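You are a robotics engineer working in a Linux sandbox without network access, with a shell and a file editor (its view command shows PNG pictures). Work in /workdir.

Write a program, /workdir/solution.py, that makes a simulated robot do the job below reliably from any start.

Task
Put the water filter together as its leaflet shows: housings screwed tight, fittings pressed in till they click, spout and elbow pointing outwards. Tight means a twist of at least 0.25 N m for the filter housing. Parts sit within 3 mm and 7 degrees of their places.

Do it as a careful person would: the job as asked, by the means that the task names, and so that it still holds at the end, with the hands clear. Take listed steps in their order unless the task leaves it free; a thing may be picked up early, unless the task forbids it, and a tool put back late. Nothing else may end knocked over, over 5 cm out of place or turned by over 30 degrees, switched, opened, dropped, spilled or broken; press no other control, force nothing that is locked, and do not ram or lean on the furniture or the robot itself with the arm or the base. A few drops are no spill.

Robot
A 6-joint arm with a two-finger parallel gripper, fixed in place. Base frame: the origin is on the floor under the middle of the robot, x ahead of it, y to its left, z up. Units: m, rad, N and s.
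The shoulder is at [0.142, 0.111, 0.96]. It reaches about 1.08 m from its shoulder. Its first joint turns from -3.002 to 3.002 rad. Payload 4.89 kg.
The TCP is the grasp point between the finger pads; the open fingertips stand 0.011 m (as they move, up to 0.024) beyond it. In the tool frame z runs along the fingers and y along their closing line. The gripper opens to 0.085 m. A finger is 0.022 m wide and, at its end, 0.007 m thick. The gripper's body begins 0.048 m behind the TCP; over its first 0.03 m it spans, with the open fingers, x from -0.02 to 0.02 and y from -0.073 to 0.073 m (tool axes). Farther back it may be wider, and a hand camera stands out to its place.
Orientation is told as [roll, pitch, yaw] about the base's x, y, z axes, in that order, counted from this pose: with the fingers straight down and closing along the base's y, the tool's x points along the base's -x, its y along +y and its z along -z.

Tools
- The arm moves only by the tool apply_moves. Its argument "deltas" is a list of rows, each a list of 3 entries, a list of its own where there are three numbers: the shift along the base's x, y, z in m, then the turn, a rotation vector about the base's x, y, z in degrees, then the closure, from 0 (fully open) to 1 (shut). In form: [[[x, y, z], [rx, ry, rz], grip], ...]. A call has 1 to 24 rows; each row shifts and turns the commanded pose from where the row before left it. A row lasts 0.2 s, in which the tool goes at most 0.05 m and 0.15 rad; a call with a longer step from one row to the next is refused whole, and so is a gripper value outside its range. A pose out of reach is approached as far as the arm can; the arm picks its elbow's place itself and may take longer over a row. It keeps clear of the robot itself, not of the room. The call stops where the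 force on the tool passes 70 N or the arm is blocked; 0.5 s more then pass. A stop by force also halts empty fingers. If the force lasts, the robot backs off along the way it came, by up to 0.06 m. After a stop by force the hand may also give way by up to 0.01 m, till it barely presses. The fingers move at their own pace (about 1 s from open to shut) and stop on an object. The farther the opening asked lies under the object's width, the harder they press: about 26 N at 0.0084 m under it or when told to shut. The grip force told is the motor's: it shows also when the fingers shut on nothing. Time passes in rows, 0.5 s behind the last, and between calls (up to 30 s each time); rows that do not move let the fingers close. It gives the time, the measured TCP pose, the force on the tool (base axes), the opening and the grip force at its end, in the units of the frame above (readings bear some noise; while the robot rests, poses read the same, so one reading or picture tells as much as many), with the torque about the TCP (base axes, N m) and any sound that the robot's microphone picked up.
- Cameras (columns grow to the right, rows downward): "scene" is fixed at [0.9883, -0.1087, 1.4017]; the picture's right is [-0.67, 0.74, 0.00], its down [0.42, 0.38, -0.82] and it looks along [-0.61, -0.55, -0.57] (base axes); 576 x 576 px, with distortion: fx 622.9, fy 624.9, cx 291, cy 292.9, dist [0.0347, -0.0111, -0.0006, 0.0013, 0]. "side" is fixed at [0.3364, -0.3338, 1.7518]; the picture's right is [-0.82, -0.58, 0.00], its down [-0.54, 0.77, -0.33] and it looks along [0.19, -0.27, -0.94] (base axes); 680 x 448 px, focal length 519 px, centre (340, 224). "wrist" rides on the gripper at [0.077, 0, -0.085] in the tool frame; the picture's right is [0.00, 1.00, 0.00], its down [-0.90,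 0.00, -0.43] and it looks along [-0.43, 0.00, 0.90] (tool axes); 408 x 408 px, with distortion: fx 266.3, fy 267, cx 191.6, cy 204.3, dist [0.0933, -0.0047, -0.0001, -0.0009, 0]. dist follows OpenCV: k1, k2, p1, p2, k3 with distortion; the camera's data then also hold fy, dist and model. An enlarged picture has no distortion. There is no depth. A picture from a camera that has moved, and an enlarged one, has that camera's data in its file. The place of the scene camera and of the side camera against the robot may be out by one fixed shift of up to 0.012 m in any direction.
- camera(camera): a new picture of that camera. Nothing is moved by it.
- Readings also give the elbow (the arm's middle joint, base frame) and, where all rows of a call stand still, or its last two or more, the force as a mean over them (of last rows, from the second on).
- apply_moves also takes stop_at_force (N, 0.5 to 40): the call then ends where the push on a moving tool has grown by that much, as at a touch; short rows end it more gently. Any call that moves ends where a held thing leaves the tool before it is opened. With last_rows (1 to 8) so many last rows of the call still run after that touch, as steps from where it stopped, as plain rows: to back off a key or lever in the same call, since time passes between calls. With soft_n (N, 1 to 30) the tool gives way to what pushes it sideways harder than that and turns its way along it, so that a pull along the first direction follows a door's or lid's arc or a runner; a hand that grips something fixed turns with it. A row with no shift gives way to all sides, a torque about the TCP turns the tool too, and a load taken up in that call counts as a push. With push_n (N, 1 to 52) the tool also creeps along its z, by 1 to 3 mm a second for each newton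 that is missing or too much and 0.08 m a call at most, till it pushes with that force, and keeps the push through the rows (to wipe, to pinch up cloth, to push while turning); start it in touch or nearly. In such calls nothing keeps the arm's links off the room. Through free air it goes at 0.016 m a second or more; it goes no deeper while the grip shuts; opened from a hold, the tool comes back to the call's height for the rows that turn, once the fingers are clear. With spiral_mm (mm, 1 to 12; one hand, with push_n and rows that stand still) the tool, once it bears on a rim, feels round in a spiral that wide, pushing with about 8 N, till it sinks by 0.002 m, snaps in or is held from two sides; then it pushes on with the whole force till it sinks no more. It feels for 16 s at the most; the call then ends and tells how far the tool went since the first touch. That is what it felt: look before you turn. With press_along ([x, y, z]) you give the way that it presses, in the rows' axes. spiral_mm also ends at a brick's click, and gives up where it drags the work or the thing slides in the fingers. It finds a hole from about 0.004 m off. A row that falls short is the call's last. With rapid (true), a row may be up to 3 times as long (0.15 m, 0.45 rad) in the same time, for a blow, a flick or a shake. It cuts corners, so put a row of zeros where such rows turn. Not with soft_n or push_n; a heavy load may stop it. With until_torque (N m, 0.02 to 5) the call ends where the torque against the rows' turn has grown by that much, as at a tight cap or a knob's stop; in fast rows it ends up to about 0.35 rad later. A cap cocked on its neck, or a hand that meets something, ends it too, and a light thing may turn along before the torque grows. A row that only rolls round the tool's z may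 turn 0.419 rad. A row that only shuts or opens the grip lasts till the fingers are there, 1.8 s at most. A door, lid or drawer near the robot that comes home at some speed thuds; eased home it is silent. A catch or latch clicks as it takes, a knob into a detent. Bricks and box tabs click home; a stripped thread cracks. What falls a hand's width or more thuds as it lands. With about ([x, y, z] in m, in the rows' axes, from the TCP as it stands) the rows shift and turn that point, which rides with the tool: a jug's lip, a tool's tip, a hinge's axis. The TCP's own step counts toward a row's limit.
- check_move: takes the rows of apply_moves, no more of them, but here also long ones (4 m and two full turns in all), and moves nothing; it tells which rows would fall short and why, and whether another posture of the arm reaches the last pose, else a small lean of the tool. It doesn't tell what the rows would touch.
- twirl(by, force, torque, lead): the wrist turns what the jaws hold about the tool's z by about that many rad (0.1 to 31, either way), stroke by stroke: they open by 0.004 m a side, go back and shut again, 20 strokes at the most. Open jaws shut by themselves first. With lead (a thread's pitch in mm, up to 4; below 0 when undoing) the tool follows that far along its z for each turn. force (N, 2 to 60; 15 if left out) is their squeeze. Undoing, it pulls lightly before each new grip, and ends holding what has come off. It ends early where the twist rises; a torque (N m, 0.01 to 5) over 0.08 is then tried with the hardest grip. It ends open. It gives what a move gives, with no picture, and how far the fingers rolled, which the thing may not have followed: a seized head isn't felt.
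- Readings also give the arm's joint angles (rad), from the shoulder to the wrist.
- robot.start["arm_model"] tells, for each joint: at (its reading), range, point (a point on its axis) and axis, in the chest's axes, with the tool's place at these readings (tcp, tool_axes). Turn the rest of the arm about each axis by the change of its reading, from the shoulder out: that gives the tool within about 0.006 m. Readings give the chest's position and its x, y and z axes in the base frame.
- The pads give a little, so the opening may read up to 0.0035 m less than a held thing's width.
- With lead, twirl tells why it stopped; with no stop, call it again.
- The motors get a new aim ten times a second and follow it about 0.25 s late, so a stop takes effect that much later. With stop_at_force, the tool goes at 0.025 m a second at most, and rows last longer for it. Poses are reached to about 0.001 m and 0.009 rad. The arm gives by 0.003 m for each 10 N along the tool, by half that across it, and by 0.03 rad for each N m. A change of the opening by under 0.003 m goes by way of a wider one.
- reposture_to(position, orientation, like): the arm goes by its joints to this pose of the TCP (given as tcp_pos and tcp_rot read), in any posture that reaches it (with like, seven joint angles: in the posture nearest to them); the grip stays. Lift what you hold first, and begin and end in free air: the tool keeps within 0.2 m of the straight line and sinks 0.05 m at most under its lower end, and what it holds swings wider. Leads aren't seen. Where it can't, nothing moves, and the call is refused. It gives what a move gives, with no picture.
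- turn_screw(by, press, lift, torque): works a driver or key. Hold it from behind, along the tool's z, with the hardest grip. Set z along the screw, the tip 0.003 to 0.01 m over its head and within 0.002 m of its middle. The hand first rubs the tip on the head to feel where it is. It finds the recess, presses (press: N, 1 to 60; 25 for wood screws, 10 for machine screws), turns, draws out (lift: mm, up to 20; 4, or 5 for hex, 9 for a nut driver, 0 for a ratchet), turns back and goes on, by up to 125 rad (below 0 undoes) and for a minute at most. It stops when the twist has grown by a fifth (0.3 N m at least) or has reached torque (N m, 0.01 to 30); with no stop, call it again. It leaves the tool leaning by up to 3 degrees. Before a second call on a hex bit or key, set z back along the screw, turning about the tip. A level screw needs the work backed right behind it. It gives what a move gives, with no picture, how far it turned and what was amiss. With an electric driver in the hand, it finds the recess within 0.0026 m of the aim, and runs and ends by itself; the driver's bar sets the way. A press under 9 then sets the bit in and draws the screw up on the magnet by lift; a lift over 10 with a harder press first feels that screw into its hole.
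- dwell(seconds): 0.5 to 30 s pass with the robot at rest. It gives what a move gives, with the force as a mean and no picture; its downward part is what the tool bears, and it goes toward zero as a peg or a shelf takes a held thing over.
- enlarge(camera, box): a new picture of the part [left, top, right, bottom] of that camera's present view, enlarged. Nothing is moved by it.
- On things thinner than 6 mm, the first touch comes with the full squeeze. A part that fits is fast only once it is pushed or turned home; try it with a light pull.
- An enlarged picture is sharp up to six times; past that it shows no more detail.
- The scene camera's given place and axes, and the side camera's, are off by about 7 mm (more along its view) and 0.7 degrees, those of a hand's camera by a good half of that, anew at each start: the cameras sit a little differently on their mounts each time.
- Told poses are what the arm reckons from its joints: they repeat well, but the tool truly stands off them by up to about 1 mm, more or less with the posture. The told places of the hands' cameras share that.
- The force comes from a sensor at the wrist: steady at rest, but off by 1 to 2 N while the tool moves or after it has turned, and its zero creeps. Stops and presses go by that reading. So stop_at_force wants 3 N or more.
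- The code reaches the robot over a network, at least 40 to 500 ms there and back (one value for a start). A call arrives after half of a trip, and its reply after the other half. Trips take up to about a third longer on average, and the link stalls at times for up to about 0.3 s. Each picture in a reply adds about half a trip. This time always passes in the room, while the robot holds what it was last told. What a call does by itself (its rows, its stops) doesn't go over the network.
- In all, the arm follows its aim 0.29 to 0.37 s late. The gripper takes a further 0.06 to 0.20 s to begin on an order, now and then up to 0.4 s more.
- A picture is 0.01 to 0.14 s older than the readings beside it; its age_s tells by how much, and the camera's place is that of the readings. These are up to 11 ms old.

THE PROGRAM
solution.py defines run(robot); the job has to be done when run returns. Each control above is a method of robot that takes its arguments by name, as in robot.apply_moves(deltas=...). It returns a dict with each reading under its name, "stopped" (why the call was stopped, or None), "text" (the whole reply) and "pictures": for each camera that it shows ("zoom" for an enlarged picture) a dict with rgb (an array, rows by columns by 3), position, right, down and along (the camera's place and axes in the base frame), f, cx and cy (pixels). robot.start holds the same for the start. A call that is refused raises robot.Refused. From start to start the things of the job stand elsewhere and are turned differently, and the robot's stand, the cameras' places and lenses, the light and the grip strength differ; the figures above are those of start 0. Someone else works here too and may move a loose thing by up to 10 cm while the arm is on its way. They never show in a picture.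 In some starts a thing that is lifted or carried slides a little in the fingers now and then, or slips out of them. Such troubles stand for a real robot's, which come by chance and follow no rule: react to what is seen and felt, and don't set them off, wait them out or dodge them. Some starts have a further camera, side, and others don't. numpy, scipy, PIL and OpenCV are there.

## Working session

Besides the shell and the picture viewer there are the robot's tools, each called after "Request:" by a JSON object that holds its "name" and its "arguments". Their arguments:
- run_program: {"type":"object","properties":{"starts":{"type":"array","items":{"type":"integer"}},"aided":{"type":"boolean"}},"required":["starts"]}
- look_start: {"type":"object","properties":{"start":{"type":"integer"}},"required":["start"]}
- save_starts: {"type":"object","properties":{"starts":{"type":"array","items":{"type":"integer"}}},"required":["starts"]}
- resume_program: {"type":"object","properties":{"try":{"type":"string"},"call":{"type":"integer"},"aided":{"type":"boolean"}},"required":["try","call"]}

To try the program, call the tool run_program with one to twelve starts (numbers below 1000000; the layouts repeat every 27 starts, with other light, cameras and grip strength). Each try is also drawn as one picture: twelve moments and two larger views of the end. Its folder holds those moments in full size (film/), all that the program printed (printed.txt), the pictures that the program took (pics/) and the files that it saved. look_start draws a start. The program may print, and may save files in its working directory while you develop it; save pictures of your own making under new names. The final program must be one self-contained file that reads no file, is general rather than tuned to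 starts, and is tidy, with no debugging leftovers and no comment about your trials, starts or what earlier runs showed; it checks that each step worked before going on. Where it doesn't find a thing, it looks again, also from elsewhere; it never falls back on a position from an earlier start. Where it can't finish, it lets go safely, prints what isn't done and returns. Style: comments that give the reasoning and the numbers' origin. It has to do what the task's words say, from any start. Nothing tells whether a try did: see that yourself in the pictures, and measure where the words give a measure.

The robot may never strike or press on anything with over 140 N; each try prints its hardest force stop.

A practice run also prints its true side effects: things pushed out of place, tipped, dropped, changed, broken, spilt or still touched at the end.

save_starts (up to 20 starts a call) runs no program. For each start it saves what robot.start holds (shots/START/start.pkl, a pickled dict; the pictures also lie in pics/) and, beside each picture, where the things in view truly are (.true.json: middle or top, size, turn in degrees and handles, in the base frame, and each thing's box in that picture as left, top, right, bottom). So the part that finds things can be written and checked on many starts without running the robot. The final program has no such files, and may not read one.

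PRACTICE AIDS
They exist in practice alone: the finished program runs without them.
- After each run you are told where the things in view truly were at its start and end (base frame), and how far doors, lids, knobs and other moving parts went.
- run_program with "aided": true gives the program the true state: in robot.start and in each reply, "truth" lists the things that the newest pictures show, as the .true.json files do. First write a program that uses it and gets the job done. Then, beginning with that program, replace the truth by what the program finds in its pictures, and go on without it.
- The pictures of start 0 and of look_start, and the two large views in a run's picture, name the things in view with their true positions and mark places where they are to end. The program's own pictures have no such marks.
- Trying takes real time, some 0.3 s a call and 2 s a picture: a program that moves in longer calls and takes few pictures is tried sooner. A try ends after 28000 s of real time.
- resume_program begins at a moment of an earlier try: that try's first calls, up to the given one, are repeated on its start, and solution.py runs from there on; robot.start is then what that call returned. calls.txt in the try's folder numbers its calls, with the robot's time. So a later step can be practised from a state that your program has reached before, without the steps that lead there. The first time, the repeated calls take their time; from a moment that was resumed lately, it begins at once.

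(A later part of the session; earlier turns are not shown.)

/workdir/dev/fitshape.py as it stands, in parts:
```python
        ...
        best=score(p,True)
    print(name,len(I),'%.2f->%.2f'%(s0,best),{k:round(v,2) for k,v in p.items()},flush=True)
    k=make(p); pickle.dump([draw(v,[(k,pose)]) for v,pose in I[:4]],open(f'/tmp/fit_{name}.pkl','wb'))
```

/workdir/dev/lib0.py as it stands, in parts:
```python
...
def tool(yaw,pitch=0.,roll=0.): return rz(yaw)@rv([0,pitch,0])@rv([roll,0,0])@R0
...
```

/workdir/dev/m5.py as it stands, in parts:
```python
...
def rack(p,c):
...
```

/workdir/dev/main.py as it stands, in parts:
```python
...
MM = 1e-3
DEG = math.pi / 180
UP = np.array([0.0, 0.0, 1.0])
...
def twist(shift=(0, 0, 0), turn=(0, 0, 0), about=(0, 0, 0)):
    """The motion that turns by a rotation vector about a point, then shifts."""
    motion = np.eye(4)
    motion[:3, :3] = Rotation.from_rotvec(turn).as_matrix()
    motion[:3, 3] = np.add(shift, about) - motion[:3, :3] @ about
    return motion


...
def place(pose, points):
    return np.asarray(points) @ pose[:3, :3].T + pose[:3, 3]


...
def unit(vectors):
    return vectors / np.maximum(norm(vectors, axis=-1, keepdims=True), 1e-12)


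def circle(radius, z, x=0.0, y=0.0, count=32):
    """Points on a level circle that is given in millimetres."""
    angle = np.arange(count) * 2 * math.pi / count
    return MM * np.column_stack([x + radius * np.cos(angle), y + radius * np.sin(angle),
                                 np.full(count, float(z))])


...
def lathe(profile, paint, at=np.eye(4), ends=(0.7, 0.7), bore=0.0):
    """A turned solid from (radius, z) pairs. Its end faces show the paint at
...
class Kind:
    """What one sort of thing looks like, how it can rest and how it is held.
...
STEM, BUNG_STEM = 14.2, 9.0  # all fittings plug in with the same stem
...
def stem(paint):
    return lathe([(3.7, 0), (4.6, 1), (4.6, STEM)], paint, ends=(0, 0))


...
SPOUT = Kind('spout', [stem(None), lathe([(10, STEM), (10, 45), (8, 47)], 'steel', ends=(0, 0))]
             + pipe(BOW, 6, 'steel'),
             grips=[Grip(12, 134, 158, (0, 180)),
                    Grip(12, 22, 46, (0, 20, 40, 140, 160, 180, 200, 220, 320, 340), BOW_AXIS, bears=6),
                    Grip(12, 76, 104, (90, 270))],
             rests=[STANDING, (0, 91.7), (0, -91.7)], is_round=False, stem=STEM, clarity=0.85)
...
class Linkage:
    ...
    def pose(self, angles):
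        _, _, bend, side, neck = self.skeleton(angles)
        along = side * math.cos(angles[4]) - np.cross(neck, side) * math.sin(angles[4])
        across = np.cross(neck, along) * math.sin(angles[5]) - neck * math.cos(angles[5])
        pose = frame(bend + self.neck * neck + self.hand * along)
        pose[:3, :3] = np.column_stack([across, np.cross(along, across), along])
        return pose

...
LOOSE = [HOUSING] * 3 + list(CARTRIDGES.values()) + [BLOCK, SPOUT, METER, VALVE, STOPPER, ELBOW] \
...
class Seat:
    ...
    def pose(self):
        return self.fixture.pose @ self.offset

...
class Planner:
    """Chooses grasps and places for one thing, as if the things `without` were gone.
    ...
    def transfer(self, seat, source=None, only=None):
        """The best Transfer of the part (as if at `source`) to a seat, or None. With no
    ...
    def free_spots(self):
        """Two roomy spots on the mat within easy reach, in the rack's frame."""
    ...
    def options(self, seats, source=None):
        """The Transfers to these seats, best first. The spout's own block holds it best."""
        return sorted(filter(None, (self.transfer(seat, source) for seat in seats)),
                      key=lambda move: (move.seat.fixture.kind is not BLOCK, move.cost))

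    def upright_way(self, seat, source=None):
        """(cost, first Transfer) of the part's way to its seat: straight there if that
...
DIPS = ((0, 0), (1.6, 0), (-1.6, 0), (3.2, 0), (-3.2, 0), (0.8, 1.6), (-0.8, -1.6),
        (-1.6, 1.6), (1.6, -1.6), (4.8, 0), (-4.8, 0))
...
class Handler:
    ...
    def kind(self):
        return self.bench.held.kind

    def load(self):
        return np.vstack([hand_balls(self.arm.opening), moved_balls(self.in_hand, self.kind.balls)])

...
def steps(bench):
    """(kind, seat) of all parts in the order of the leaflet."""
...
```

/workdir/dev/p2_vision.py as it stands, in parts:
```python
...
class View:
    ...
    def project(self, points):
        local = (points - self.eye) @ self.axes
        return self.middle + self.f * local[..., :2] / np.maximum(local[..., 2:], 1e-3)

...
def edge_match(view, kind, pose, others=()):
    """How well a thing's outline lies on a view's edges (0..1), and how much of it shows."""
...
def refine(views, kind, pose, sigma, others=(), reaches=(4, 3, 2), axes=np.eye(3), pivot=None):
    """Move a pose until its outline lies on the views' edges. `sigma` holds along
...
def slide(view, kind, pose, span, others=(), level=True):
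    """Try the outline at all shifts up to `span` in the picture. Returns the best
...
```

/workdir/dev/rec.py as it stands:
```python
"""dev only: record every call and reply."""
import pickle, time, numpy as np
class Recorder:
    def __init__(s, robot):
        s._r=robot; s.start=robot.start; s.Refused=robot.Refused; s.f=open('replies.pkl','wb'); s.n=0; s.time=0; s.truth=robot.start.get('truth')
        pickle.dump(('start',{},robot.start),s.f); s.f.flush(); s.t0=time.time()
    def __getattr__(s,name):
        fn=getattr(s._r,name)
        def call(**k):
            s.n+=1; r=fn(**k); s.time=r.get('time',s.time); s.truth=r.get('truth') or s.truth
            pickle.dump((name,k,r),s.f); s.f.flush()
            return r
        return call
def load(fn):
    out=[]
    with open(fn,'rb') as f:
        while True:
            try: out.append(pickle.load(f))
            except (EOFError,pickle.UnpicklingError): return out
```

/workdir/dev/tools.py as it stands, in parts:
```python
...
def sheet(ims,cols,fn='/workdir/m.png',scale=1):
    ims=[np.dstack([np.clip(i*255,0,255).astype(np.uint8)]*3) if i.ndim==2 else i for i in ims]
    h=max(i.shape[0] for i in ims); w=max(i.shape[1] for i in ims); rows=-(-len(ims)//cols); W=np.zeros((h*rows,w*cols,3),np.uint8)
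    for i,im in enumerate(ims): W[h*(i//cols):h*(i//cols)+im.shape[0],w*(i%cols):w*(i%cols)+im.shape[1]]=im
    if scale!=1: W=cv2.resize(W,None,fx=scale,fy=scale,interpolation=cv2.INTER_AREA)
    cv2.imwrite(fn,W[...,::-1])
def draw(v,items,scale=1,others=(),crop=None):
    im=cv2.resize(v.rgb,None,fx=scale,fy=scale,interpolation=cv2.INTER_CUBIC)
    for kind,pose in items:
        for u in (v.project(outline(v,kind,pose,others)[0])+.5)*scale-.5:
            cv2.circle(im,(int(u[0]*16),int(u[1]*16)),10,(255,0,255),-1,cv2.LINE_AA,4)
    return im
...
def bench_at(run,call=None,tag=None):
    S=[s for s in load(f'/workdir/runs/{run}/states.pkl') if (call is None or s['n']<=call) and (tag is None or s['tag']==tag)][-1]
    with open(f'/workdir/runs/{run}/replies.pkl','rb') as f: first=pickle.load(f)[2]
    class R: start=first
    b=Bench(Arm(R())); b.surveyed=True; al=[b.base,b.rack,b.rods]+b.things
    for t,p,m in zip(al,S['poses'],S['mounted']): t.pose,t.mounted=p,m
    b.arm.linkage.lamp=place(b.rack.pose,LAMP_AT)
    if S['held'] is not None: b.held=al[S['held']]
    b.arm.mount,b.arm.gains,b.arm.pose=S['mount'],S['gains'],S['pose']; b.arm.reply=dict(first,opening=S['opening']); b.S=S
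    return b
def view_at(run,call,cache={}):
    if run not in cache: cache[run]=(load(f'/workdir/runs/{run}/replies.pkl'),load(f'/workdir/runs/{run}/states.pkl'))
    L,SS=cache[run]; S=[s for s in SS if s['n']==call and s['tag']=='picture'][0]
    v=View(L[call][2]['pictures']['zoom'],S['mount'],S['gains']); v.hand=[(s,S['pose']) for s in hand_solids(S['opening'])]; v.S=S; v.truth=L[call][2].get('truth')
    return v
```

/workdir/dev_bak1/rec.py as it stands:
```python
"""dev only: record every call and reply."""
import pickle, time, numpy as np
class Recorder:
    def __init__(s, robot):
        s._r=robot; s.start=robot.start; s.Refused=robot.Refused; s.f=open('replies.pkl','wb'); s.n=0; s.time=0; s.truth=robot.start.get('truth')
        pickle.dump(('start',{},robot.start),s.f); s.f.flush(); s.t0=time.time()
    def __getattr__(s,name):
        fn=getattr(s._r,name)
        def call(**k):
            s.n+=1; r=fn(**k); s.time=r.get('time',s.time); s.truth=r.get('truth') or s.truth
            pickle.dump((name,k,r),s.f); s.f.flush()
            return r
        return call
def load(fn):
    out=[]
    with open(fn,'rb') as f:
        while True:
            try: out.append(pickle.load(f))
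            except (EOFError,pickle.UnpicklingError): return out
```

View /workdir/m.png

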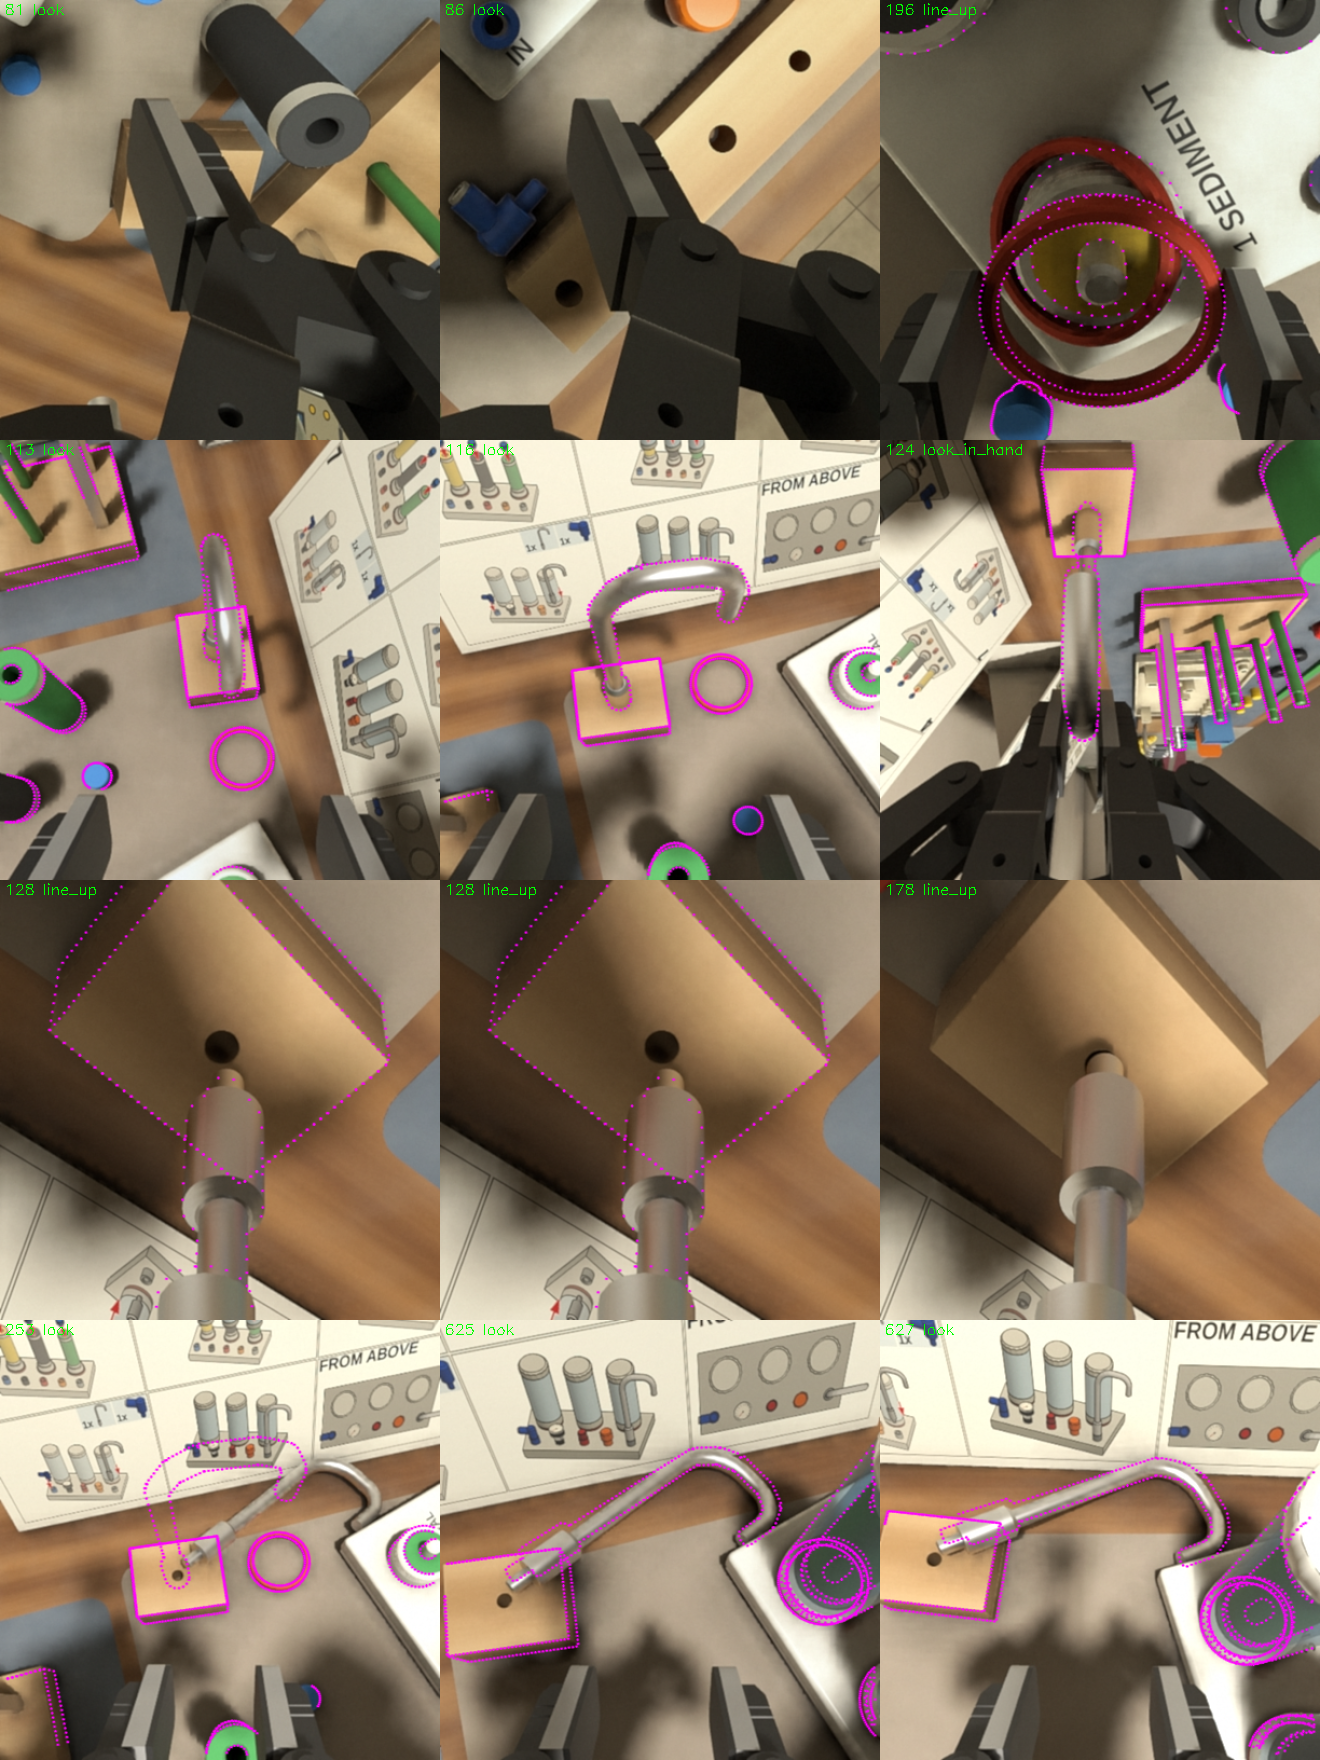

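```bash
cd /workdir/dev; cat > x.py <<'EOF'
from tools import *
import glob
SW=(0.3*MM,0.2*MM,0.5*MM,0.7*DEG,2*DEG,0.5*DEG)
ims=[]
for run in sys.argv[1:]:
    SS=load(f'/workdir/runs/{run}/states.pkl'); idx=3+LOOSE.index(SPOUT); seen=0; log=open(f'/workdir/runs/{run}/log.txt').read().split('\n'); lastm=None
    for S in SS:
        if S['tag']=='picture' and S['caller']=='line_up' and S['held']==idx:
            key=tuple(S['middle'].round(4))+tuple(S['poses'][idx][:3,3].round(4))
            seen=seen+1 if key==lastm else 0; lastm=key
            if seen>3: continue
            v=view_at(run,S['n']); tool=S['pose']; pose=tool@S['in_hand']; closing=tool[:3,1]; level=unit(np.cross(closing,UP)); ax=np.column_stack([level,closing,np.cross(level,closing)])
            mid=place(pose,S['middle']); t0=time.time()
            fits=[refine([v],SPOUT,twist(turn=closing*a*DEG,about=mid)@pose,SW,(),(8,5,3,2),ax,S['middle']) for a in np.arange(-3,3.1,.75)]
            sc=[edge_match(v,SPOUT,p)[0] for p in fits]; b=int(np.argmax(sc))
            nxt=[l for l in log if ' press ' in l and int(l.split()[0])>S['n']][:1]
            print(run,S['n'],'dip',DIPS[seen],'tip',np.round((fits[b][:3,3]-pose[:3,3])@ax*1e3,1),'%.2f->%.2f'%(edge_match(v,SPOUT,pose)[0],sc[b]),' '.join('%.1f:%.2f'%((p[:3,3]-pose[:3,3])@level*1e3,s) for p,s in zip(fits[::2],sc[::2])),'|',nxt and ' '.join(nxt[0].split()[3:8]),'snap' in ''.join(nxt))
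            if seen==0: ims.append(draw(v,[(SPOUT,fits[b])]))
sheet(ims[:12],4)
EOF
OMP_NUM_THREADS=1 python x.py 025_start14 025_start3 024_start4 024_start2 024_start8 025_start10
```

```text
025_start14 128 dip (0, 0) tip [-2.   0.5  0.3] 0.57->0.81 6.6:0.54 3.4:0.59 -2.0:0.81 -4.5:0.73 -8.9:0.60 | 6 left [-0.9 -0.1 12.8] False
025_start14 133 dip (1.6, 0) tip [-3.4  0.7  0.1] 0.46->0.78 6.6:0.45 2.3:0.56 -1.7:0.75 -3.4:0.78 -5.8:0.68 | 6 left [-0.3 -0.2 13.1] False
025_start14 138 dip (-1.6, 0) tip [-3.1  0.6  0.2] 0.47->0.85 3.8:0.54 1.8:0.59 -3.1:0.85 -3.1:0.85 -5.5:0.74 | 6 left [-0.7 -0.4 12.9] False
025_start14 143 dip (3.2, 0) tip [-7.7  0.8 -0.4] 0.38->0.83 3.0:0.44 1.1:0.58 -5.8:0.74 -7.7:0.82 -7.7:0.83 | 6 left [-0.2 -0.7 13.3] False
025_start3 476 dip (0, 0) tip [ 2.5 -1.8  0.1] 0.20->0.38 6.3:0.35 4.5:0.33 1.5:0.38 -3.5:0.34 -8.8:0.32 | 6 left [-0.6 0.7 11.9] False
025_start3 481 dip (1.6, 0) tip [-2.  -0.2 -0.3] 0.21->0.36 7.6:0.24 4.6:0.26 -2.0:0.32 -2.8:0.35 -10.4:0.34 | 6 left [-0.7 0.7 9.7] False
025_start3 487 dip (-1.6, 0) tip [ 7.7 -0.8  1.6] 0.21->0.36 7.7:0.36 3.0:0.35 0.7:0.34 -4.4:0.33 -9.0:0.31 | 6 left [-0.4 0.4 9.6] False
025_start3 493 dip (3.2, 0) tip [ 1.6 -0.7  0.3] 0.23->0.37 7.8:0.21 3.7:0.37 1.0:0.36 -5.2:0.35 -6.6:0.32 | 6 left [-0.3 0.3 9.1] False
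025_start3 602 dip (0, 0) tip [ 3.2  0.4 -0. ] 0.58->0.66 3.6:0.65 3.2:0.66 2.9:0.64 2.6:0.62 1.1:0.63 | 6 left [-0.5 -0.0 -0.9] False
025_start3 627 dip (0, 0) tip [ 2.   1.8 -0.2] 0.46->0.82 7.1:0.70 4.7:0.72 2.0:0.82 -1.2:0.58 -3.3:0.57 | 10 left [-0.0 0.9 16.3] False
025_start3 632 dip (1.6, 0) tip [ 2.1  1.8 -0.2] 0.40->0.79 7.0:0.64 5.2:0.70 0.2:0.64 -3.2:0.60 -5.9:0.54 | 10 left [-0.8 0.5 16.2] False
025_start3 637 dip (-1.6, 0) tip [ 1.9  1.7 -0.2] 0.45->0.77 7.5:0.70 6.3:0.67 0.0:0.59 -4.5:0.66 -4.9:0.68 | 10 left [-0.6 -0.3 1.4] True
024_start4 156 dip (0, 0) tip [-1.3  0.1  0.1] 0.60->0.74 6.9:0.68 3.2:0.66 -1.3:0.74 -1.3:0.71 -8.9:0.54 | 6 left [0.8 0.5 11.0] False
024_start4 162 dip (1.6, 0) tip [-1.5  0.   0.1] 0.60->0.73 6.5:0.64 2.6:0.70 -1.5:0.73 -1.5:0.73 -9.0:0.54 | in press it met nothing False
024_start4 168 dip (-1.6, 0) tip [-6.2  0.3  0.2] 0.46->0.79 5.1:0.50 3.0:0.56 -1.8:0.62 -4.7:0.65 -6.2:0.79 | 4.0 left [1.1 0.5 12.3] False
024_start4 173 dip (3.2, 0) tip [-6.2  0.2  0.4] 0.48->0.73 8.7:0.53 2.2:0.67 -1.9:0.69 -6.2:0.73 -6.2:0.73 | 4.0 left [0.5 1.0 12.2] False
024_start4 250 dip (0, 0) tip [-5.1 -0.5  0.6] 0.39->0.58 6.4:0.44 3.6:0.48 0.4:0.46 -0.7:0.51 -6.2:0.47 | 6 left [0.2 1.2 -3.1] False
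024_start4 626 dip (0, 0) tip [-7.3 -0.2  0. ] 0.35->0.77 7.0:0.49 3.9:0.61 1.2:0.71 -2.2:0.59 -7.3:0.77 | 10 left [0.5 0.7 13.5] False
024_start4 631 dip (1.6, 0) tip [-6.4 -0.   0.2] 0.36->0.78 9.7:0.53 4.1:0.66 1.5:0.63 -2.4:0.70 -6.4:0.78 | 10 left [0.9 0.6 13.5] False
024_start4 636 dip (-1.6, 0) tip [3.1 2.  0. ] 0.38->0.77 7.0:0.58 3.7:0.67 1.4:0.69 -2.2:0.59 -7.2:0.70 | 10 left [0.6 -0.1 13.5] False
024_start4 641 dip (3.2, 0) tip [-6.4 -0.1  0.2] 0.40->0.76 9.9:0.44 3.6:0.55 1.7:0.61 -2.4:0.66 -6.4:0.76 | 10 left [-0.0 1.9 -1.4] True
024_start2 544 dip (0, 0) tip [-2.3  0.4  0.5] 0.53->0.87 6.8:0.51 -1.1:0.80 -2.2:0.87 -2.3:0.87 -9.2:0.71 | 6 left [-0.0 -0.6 14.1] False
024_start2 549 dip (1.6, 0) tip [-2.3  0.4  0.5] 0.53->0.88 5.2:0.56 -1.2:0.85 -2.3:0.88 -2.3:0.87 -9.7:0.67 | 6 left [-0.5 -0.3 14.2] False
024_start2 554 dip (-1.6, 0) tip [-2.4  0.4  0.4] 0.56->0.84 6.4:0.55 -1.2:0.82 -2.4:0.84 -2.4:0.84 -7.6:0.65 | 6 left [-1.2 -0.8 14.3] False
024_start2 559 dip (3.2, 0) tip [-2.4  0.5  0.5] 0.51->0.89 5.8:0.56 -1.3:0.87 -2.4:0.89 -2.4:0.89 -9.6:0.72 | 6 left [-0.2 0.1 -0.8] False
024_start2 581 dip (0, 0) tip [-1.7 -0.1  1.1] 0.67->0.92 5.7:0.46 1.1:0.60 -1.2:0.79 -1.7:0.92 -4.8:0.64 | 10 left [0.3 -0.9 -0.2] True
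024_start8 451 dip (0, 0) tip [-0.5  0.3  0.1] 0.70->0.84 5.0:0.45 -0.5:0.84 -0.5:0.84 -3.7:0.71 -6.4:0.66 | in press it met nothing False
024_start8 458 dip (1.6, 0) tip [0.  0.3 0.1] 0.74->0.87 0.1:0.86 0.0:0.86 0.0:0.86 -2.5:0.70 -2.5:0.70 | 4.0 left [0.2 0.8 10.7] False
024_start8 464 dip (-1.6, 0) tip [-0.   0.3  0.1] 0.75->0.86 -0.0:0.86 0.0:0.86 0.0:0.86 -0.0:0.86 -1.7:0.74 | 4.0 left [0.6 0.4 -3.6] False
024_start8 496 dip (0, 0) tip [-0.3 -0.1  0.1] 0.89->0.93 -0.3:0.92 -0.3:0.92 -0.3:0.93 -5.3:0.59 -5.1:0.60 | 10 left [0.9 0.7 -1.8] True
025_start10 540 dip (0, 0) tip [-1.9  0.5 -0.2] 0.62->0.91 1.8:0.68 -0.7:0.81 -1.9:0.91 -2.0:0.91 -8.4:0.67 | 6 left [-0.3 -0.6 14.5] False
025_start10 545 dip (1.6, 0) tip [-2.   0.5 -0.2] 0.63->0.90 4.8:0.56 0.1:0.75 -2.0:0.89 -2.0:0.90 -11.2:0.63 | 6 left [-0.1 -0.0 -1.1] False
025_start10 567 dip (0, 0) tip [-0.   0.5 -0.1] 0.84->0.99 3.5:0.64 0.8:0.84 -0.0:0.99 -0.0:0.99 -2.5:0.68 | 10 left [0.5 -0.1 0.4] True
```

View /workdir/m.png

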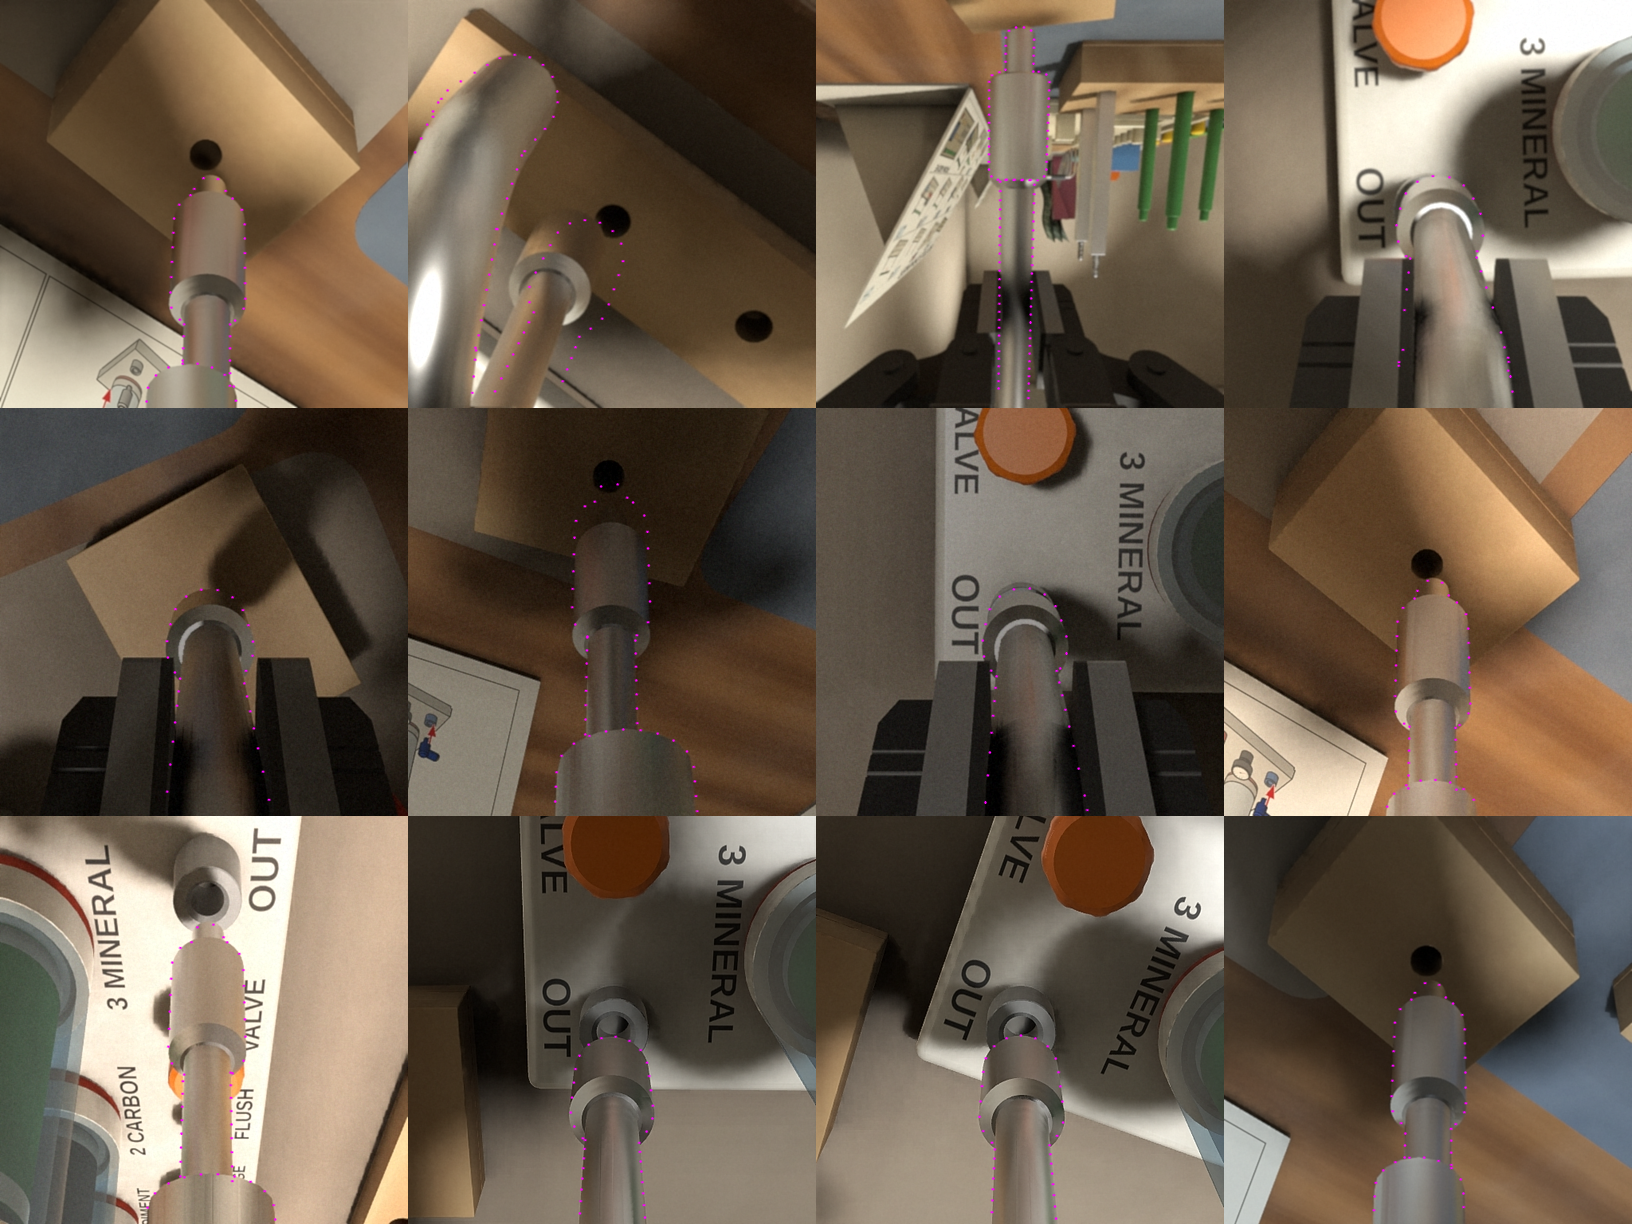

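```bash
cd /workdir/dev; cat > x.py <<'EOF'
from tools import *
SW=(0.3*MM,0.2*MM,0.5*MM,0.7*DEG,2*DEG,0.5*DEG)
R,Z=float(sys.argv[1]),float(sys.argv[2])
FOOT=Kind('foot',SPOUT.solids[:2],[circle(R,Z)],clarity=.85)
ims=[]
for run in sys.argv[3:]:
    SS=load(f'/workdir/runs/{run}/states.pkl'); idx=3+LOOSE.index(SPOUT); seen=0; log=open(f'/workdir/runs/{run}/log.txt').read().split('\n'); lastm=None
    for S in SS:
        if S['tag']=='picture' and S['caller']=='line_up' and S['held']==idx:
            key=tuple(S['middle'].round(4))+tuple(S['poses'][idx][:3,3].round(4))
            seen=seen+1 if key==lastm else 0; lastm=key
            if seen>2: continue
            v=view_at(run,S['n']); tool=S['pose']; pose=tool@S['in_hand']; closing=tool[:3,1]; level=unit(np.cross(closing,UP)); ax=np.column_stack([level,closing,np.cross(level,closing)])
            mid=place(pose,S['middle']); t0=time.time(); others=[(s,pose) for s in SPOUT.solids[2:]]
            d=slide(v,FOOT,pose,12*MM,others)[1][:3,3]-pose[:3,3]; lever=place(pose,FOOT.centre)-mid
            seed=twist(turn=np.cross(lever,d)/(lever@lever),about=mid)@pose; o2=[(s,seed) for s in SPOUT.solids[2:]]
            fit=refine([v],FOOT,seed,SW,o2,(5,3,2),ax,S['middle'])
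            nxt=[l for l in log if ' press ' in l and int(l.split()[0])>S['n']][:1]
            print(run,S['n'],'dip',DIPS[seen],'tip',np.round((fit[:3,3]-pose[:3,3])@ax*1e3,1),'%.2f->%.2f'%(edge_match(v,FOOT,pose,others)[0],edge_match(v,FOOT,fit,o2)[0]),'|',nxt and ' '.join(nxt[0].split()[3:8]),'snap' in ''.join(nxt))
            if seen==0:
                c=v.project(place(fit,FOOT.centre)).astype(int).clip(100,307); im=draw(v,[(FOOT,fit)],2,o2); ims.append(im[2*c[1]-200:2*c[1]+200,2*c[0]-150:2*c[0]+150])
sheet(ims[:15],5)
EOF
OMP_NUM_THREADS=1 python x.py 10 45 025_start14 025_start3 024_start4 024_start2 024_start8 025_start10 025_start1 025_start15 021_start9
```

```text
025_start14 128 dip (0, 0) tip [-0.4  0.4  0.2] 0.64->0.71 | 6 left [-0.9 -0.1 12.8] False
025_start14 133 dip (1.6, 0) tip [-1.6  0.7 -0.1] 0.39->0.67 | 6 left [-0.3 -0.2 13.1] False
025_start14 138 dip (-1.6, 0) tip [-1.2  0.6 -0. ] 0.45->0.69 | 6 left [-0.7 -0.4 12.9] False
025_start3 476 dip (0, 0) tip [ 0.8 -7.2 -2.2] 0.12->0.52 | 6 left [-0.6 0.7 11.9] False
025_start3 481 dip (1.6, 0) tip [-2.1 -6.1 -2.4] 0.10->0.49 | 6 left [-0.7 0.7 9.7] False
025_start3 487 dip (-1.6, 0) tip [-2.2 -6.6 -2.5] 0.13->0.47 | 6 left [-0.4 0.4 9.6] False
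025_start3 602 dip (0, 0) tip [4.3 0.4 0. ] 0.49->0.59 | 6 left [-0.5 -0.0 -0.9] False
025_start3 627 dip (0, 0) tip [2.1 1.9 0.2] 0.30->0.73 | 10 left [-0.0 0.9 16.3] False
025_start3 632 dip (1.6, 0) tip [2.7 1.9 0.2] 0.25->0.80 | 10 left [-0.8 0.5 16.2] False
025_start3 637 dip (-1.6, 0) tip [2.5 1.9 0.2] 0.27->0.83 | 10 left [-0.6 -0.3 1.4] True
024_start4 156 dip (0, 0) tip [-1.3  0.2  0.1] 0.38->0.67 | 6 left [0.8 0.5 11.0] False
024_start4 162 dip (1.6, 0) tip [-1.6  0.2  0.1] 0.36->0.70 | in press it met nothing False
024_start4 168 dip (-1.6, 0) tip [-6.1  0.3  0.2] 0.23->0.63 | 4.0 left [1.1 0.5 12.3] False
024_start4 250 dip (0, 0) tip [6.7 0.1 0.3] 0.33->0.61 | 6 left [0.2 1.2 -3.1] False
024_start4 626 dip (0, 0) tip [-6.9 -0.1  0.2] 0.28->0.85 | 10 left [0.5 0.7 13.5] False
024_start4 631 dip (1.6, 0) tip [-6.7 -0.1  0.3] 0.28->0.84 | 10 left [0.9 0.6 13.5] False
024_start4 636 dip (-1.6, 0) tip [-6.8 -0.2  0.3] 0.29->0.82 | 10 left [0.6 -0.1 13.5] False
024_start2 544 dip (0, 0) tip [-0.7  0.5  0.2] 0.61->0.77 | 6 left [-0.0 -0.6 14.1] False
024_start2 549 dip (1.6, 0) tip [-0.6  0.5  0.1] 0.59->0.78 | 6 left [-0.5 -0.3 14.2] False
024_start2 554 dip (-1.6, 0) tip [-0.8  0.5  0.1] 0.57->0.78 | 6 left [-1.2 -0.8 14.3] False
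024_start2 581 dip (0, 0) tip [ 0.2 -0.   0.5] 0.70->0.76 | 10 left [0.3 -0.9 -0.2] True
024_start8 451 dip (0, 0) tip [-0.3  0.3  0.1] 0.63->0.64 | in press it met nothing False
024_start8 458 dip (1.6, 0) tip [0.2 0.3 0.3] 0.64->0.74 | 4.0 left [0.2 0.8 10.7] False
024_start8 464 dip (-1.6, 0) tip [-0.   0.2  0.3] 0.65->0.72 | 4.0 left [0.6 0.4 -3.6] False
024_start8 496 dip (0, 0) tip [-0.2 -0.1  0.7] 0.84->0.92 | 10 left [0.9 0.7 -1.8] True
025_start10 540 dip (0, 0) tip [-0.9  0.6  0. ] 0.52->0.79 | 6 left [-0.3 -0.6 14.5] False
025_start10 545 dip (1.6, 0) tip [-1.1  0.4  0.1] 0.54->0.79 | 6 left [-0.1 -0.0 -1.1] False
025_start10 567 dip (0, 0) tip [-0.   0.5  0.4] 0.65->0.92 | 10 left [0.5 -0.1 0.4] True
025_start1 448 dip (0, 0) tip [ 2.8 -0.5  0.6] 0.51->0.85 | 6 left [0.1 0.6 -1.0] False
025_start1 470 dip (0, 0) tip [-0.4  0.1  0.8] 0.78->0.91 | 10 left [0.6 0.9 -0.1] True
025_start15 498 dip (0, 0) tip [1.5 0.7 0.7] 0.29->0.76 | 6 left [0.6 0.1 11.2] False
025_start15 504 dip (1.6, 0) tip [1.6 1.1 0.9] 0.22->0.74 | 6 left [0.2 0.9 11.4] False
025_start15 510 dip (-1.6, 0) tip [2.2 0.5 0.8] 0.32->0.78 | 6 left [0.1 0.4 11.2] False
025_start15 538 dip (0, 0) tip [-0.1  0.3  0.7] 0.74->0.92 | 10 left [0.4 1.7 0.2] True
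021_start9 530 dip (0, 0) tip [3.9 4.7 0.2] 0.82->0.87 | 10 left [-0.5 2.1 -0.8] True
```

View /workdir/m.png

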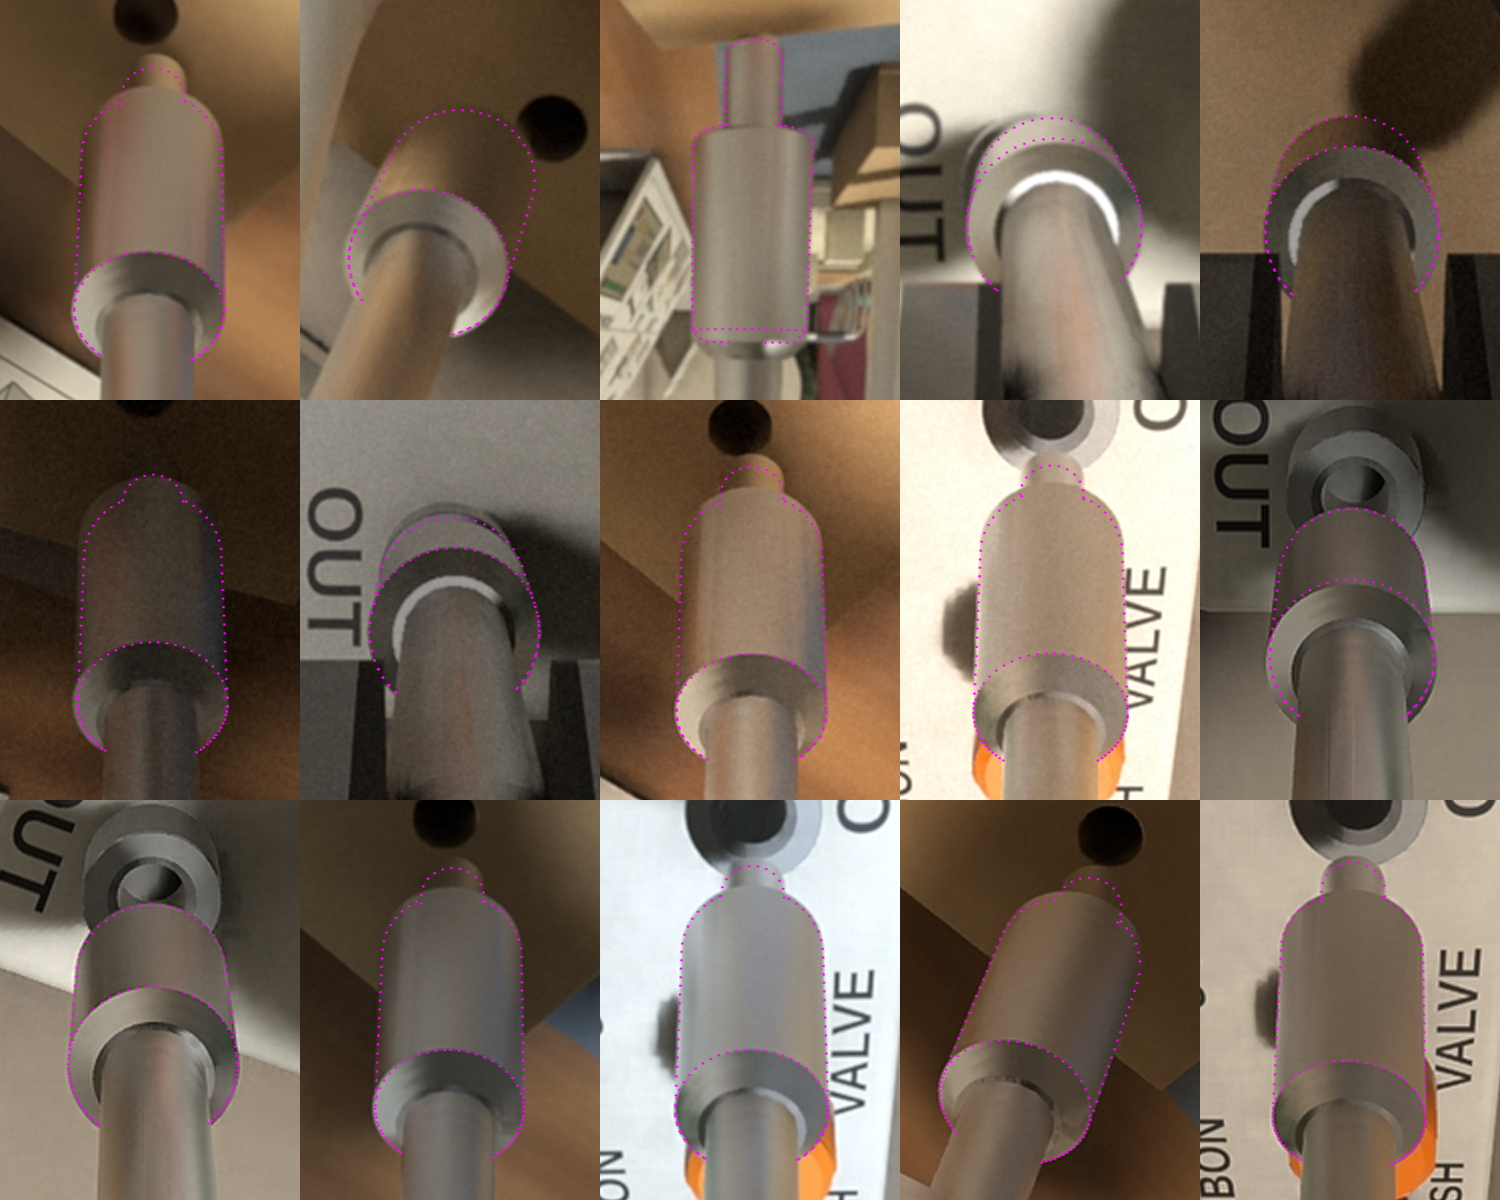

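```bash
cd /workdir/dev; cat > x.py <<'EOF'
from tools import *
SW=(0.3*MM,0.2*MM,0.5*MM,0.7*DEG,2*DEG,0.5*DEG)
data=[]
for run in '025_start14 025_start3 024_start4 024_start2 024_start8 025_start10 025_start1 025_start15 021_start9 025_start6 025_start13 024_start0 024_start7 024_start11'.split():
    SS=load(f'/workdir/runs/{run}/states.pkl'); idx=3+LOOSE.index(SPOUT); seen=0; log=open(f'/workdir/runs/{run}/log.txt').read().split('\n'); lastm=None
    for S in SS:
        if S['tag']=='picture' and S['caller']=='line_up' and S['held']==idx:
            key=tuple(S['middle'].round(4))+tuple(S['poses'][idx][:3,3].round(4))
            seen=seen+1 if key==lastm else 0; lastm=key
            nxt=[l for l in log if ' press ' in l and int(l.split()[0])>S['n']][:1]
            ok=nxt and 'left' in nxt[0] and float(nxt[0].split(']')[0].split()[-1])<5
            if seen==0 or ok: data.append((run,S,view_at(run,S['n']),seen,ok))
    view_at.__defaults__[0].clear()
def fit(FOOT,S,v):
    tool=S['pose']; pose=tool@S['in_hand']; closing=tool[:3,1]; level=unit(np.cross(closing,UP)); ax=np.column_stack([level,closing,np.cross(level,closing)])
    mid=place(pose,S['middle']); others=[(s,pose) for s in SPOUT.solids[2:]]
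    d=slide(v,FOOT,pose,12*MM,others)[1][:3,3]-pose[:3,3]; lever=place(pose,FOOT.centre)-mid; out=[]
    for k,seed in enumerate((pose,twist(turn=np.cross(lever,d)/(lever@lever),about=mid)@pose)):
        o2=[(s,seed) for s in SPOUT.solids[2:]]; p=refine([v],FOOT,seed,SW,o2,(5,3,2),ax,S['middle']); out.append((edge_match(v,FOOT,p,o2)[0]+.06*(k==0),k,(p[:3,3]-pose[:3,3])@ax*1e3))
    return max(out,key=lambda e:e[0])
for Z,R in ((45,10),(46,10),(47,10),(47.5,10),(48,10),(47,10.2),(47,9.8)):
    F=Kind('foot',[stem(None),lathe([(R,STEM),(R,Z),(7,Z+3)],None)],[circle(R,Z)],clarity=.85)
    r=[fit(F,S,v) for _,S,v,_,_ in data]; print(Z,R,np.mean([e[0] for e in r]).round(3))
F=Kind('foot',[stem(None),lathe([(10,STEM),(10,47.2),(7,50)],None)],[circle(10,47.2)],clarity=.85)
for run,S,v,seen,ok in data:
    s,k,d=fit(F,S,v); print(run,S['n'],'%.2f'%s,k,np.round(d[:2],1),'dip',DIPS[seen%11],'IN' if ok else 'rim','resid',np.round(d[:2]+DIPS[seen%11],1))
EOF
OMP_NUM_THREADS=1 python x.py
```

```text
45 10 0.811
46 10 0.896
47 10 0.915
47.5 10 0.895
48 10 0.85
47 10.2 0.892
47 9.8 0.817
025_start14 128 0.94 0 [-2.4  0.4] dip (0, 0) rim resid [-2.4  0.4]
025_start3 476 0.62 1 [-0.3 -7. ] dip (0, 0) rim resid [-0.3 -7. ]
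025_start3 602 0.74 0 [3.1 0.4] dip (0, 0) IN resid [3.1 0.4]
025_start3 627 0.79 1 [2.1 1.9] dip (0, 0) rim resid [2.1 1.9]
025_start3 637 0.84 1 [2.3 1.8] dip (-1.6, 0) IN resid [0.7 1.8]
024_start4 156 0.76 0 [-1.5  0.2] dip (0, 0) rim resid [-1.5  0.2]
024_start4 250 0.81 1 [ 3.4 -0.5] dip (0, 0) IN resid [ 3.4 -0.5]
024_start4 626 0.94 1 [-7.3 -0.1] dip (0, 0) rim resid [-7.3 -0.1]
024_start4 641 0.77 1 [-7.2 -0.2] dip (3.2, 0) IN resid [-4.  -0.2]
024_start2 544 0.94 0 [-2.5  0.4] dip (0, 0) rim resid [-2.5  0.4]
024_start2 559 0.97 0 [-2.6  0.5] dip (3.2, 0) IN resid [0.6 0.5]
024_start2 581 0.92 0 [-1.3 -0.1] dip (0, 0) IN resid [-1.3 -0.1]
024_start8 451 0.96 0 [-0.5  0.2] dip (0, 0) rim resid [-0.5  0.2]
024_start8 464 1.00 0 [-0.1  0.2] dip (-1.6, 0) IN resid [-1.7  0.2]
024_start8 496 1.06 0 [-0.5 -0.1] dip (0, 0) IN resid [-0.5 -0.1]
025_start10 540 0.90 0 [-2.7  0.5] dip (0, 0) rim resid [-2.7  0.5]
025_start10 545 0.92 0 [-2.9  0.4] dip (1.6, 0) IN resid [-1.3  0.4]
025_start10 567 0.89 0 [-1.4  0.4] dip (0, 0) IN resid [-1.4  0.4]
025_start1 448 0.98 0 [ 0.9 -0. ] dip (0, 0) IN resid [ 0.9 -0. ]
025_start1 470 0.96 0 [-0.5  0.2] dip (0, 0) IN resid [-0.5  0.2]
025_start15 498 0.99 0 [-0.4  0.9] dip (0, 0) rim resid [-0.4  0.9]
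025_start15 516 1.01 0 [-0.5 -0. ] dip (3.2, 0) IN resid [ 2.7 -0. ]
025_start15 538 0.91 0 [-0.8  0.2] dip (0, 0) IN resid [-0.8  0.2]
021_start9 530 0.95 0 [0.3 0.4] dip (0, 0) IN resid [0.3 0.4]
025_start6 448 1.02 0 [1.9 0.1] dip (0, 0) IN resid [1.9 0.1]
025_start13 484 0.94 0 [0.6 0.4] dip (0, 0) IN resid [0.6 0.4]
024_start0 473 1.12 0 [ 0.1 -0.6] dip (0, 0) IN resid [ 0.1 -0.6]
024_start0 495 0.90 0 [-0.4 -0.2] dip (0, 0) IN resid [-0.4 -0.2]
024_start7 552 0.69 0 [-1.1  0. ] dip (0, 0) rim resid [-1.1  0. ]
024_start7 577 0.77 0 [-1.7  0.1] dip (0, 0) IN resid [-1.7  0.1]
024_start11 127 1.08 0 [ 0.6 -0.2] dip (0, 0) IN resid [ 0.6 -0.2]
024_start11 153 0.96 0 [0.1 0.2] dip (0, 0) IN resid [0.1 0.2]
024_start11 651 0.95 0 [-0.4  0.2] dip (0, 0) IN resid [-0.4  0.2]
```

```bash
cd /workdir/dev; OMP_NUM_THREADS=1 python t_why.py 025_start14 672 | fold -w 220; cat > x.py <<'EOF'
from t_why import *
b=bench_at('025_start14',672); t=[t for t in b.things if t.kind is SPOUT][0]; seat=list(steps(b))[15][1]
P=Planner(b,t); print('stay',P.transfer(None) and P.transfer(None).hold.family)
print('perches',[(m.seat.fixture.kind.name,m.cost) for m in P.options(P.perches)], len(P.perches))
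beds=P.options(P.beds(SPOUT.lying)); print('beds',[round(m.cost,1) for m in beds], P.free_spots())
print([P.upright_way(seat,m.target.pose)[0] for m in beds[:6]])
print(np.round(place(inv(b.rack.pose)@t.pose,np.array([[x,0,z] for x,z in [(0,0)]+BOW])*MM)/MM))
EOF
OMP_NUM_THREADS=1 python x.py
```

```text
dist 0.975 tilt 102.3 rack [-105.   352.    24.8]
 pick 2,90 reach -150..-45; 2,270 reach 53..150
 put 0,0 arm-housing/housing/meter [-53]; 0,0 arm-housing/meter [-60]; 0,0 housing -45..0; 0,0 reach 8..75; 0,0 table [-75]; 0,180 reach -75..75; 1,90 OK -60..-8; 1,90 head [22]; 1,90 housing 0..15; 1,90 reach -75..75; 1
,270 OK 22..60; 1,270 head [-22]; 1,270 housing -15..15; 1,270 reach -75..75; 14,0 reach [-75, 75]; 15,0 reach [-75, 75]; 16,0 reach [-75, 75]; 17,0 reach [-75, 75]; 18,0 reach [-75, 75]; 34,0 reach [-105, 105]; 35,0 rea
ch [-105, 105]; 36,0 reach [-105, 105]; 37,0 reach [-105, 105]; 38,0 reach [-105, 105]
stay None
perches [] 5
beds [] [[np.float64(0.25), np.float64(0.21), np.float64(0.0)], [np.float64(-0.15), np.float64(0.15), np.float64(0.0)]]
[]
[[-201.  337.   45.]
 [-161.  359.   35.]
 [ -68.  412.   11.]
 [ -50.  411.    8.]
 [ -36.  403.    6.]
 [ -22.  379.    6.]
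 [ -21.  363.    8.]
 [ -29.  351.   10.]
 [ -48.  342.   15.]]
```

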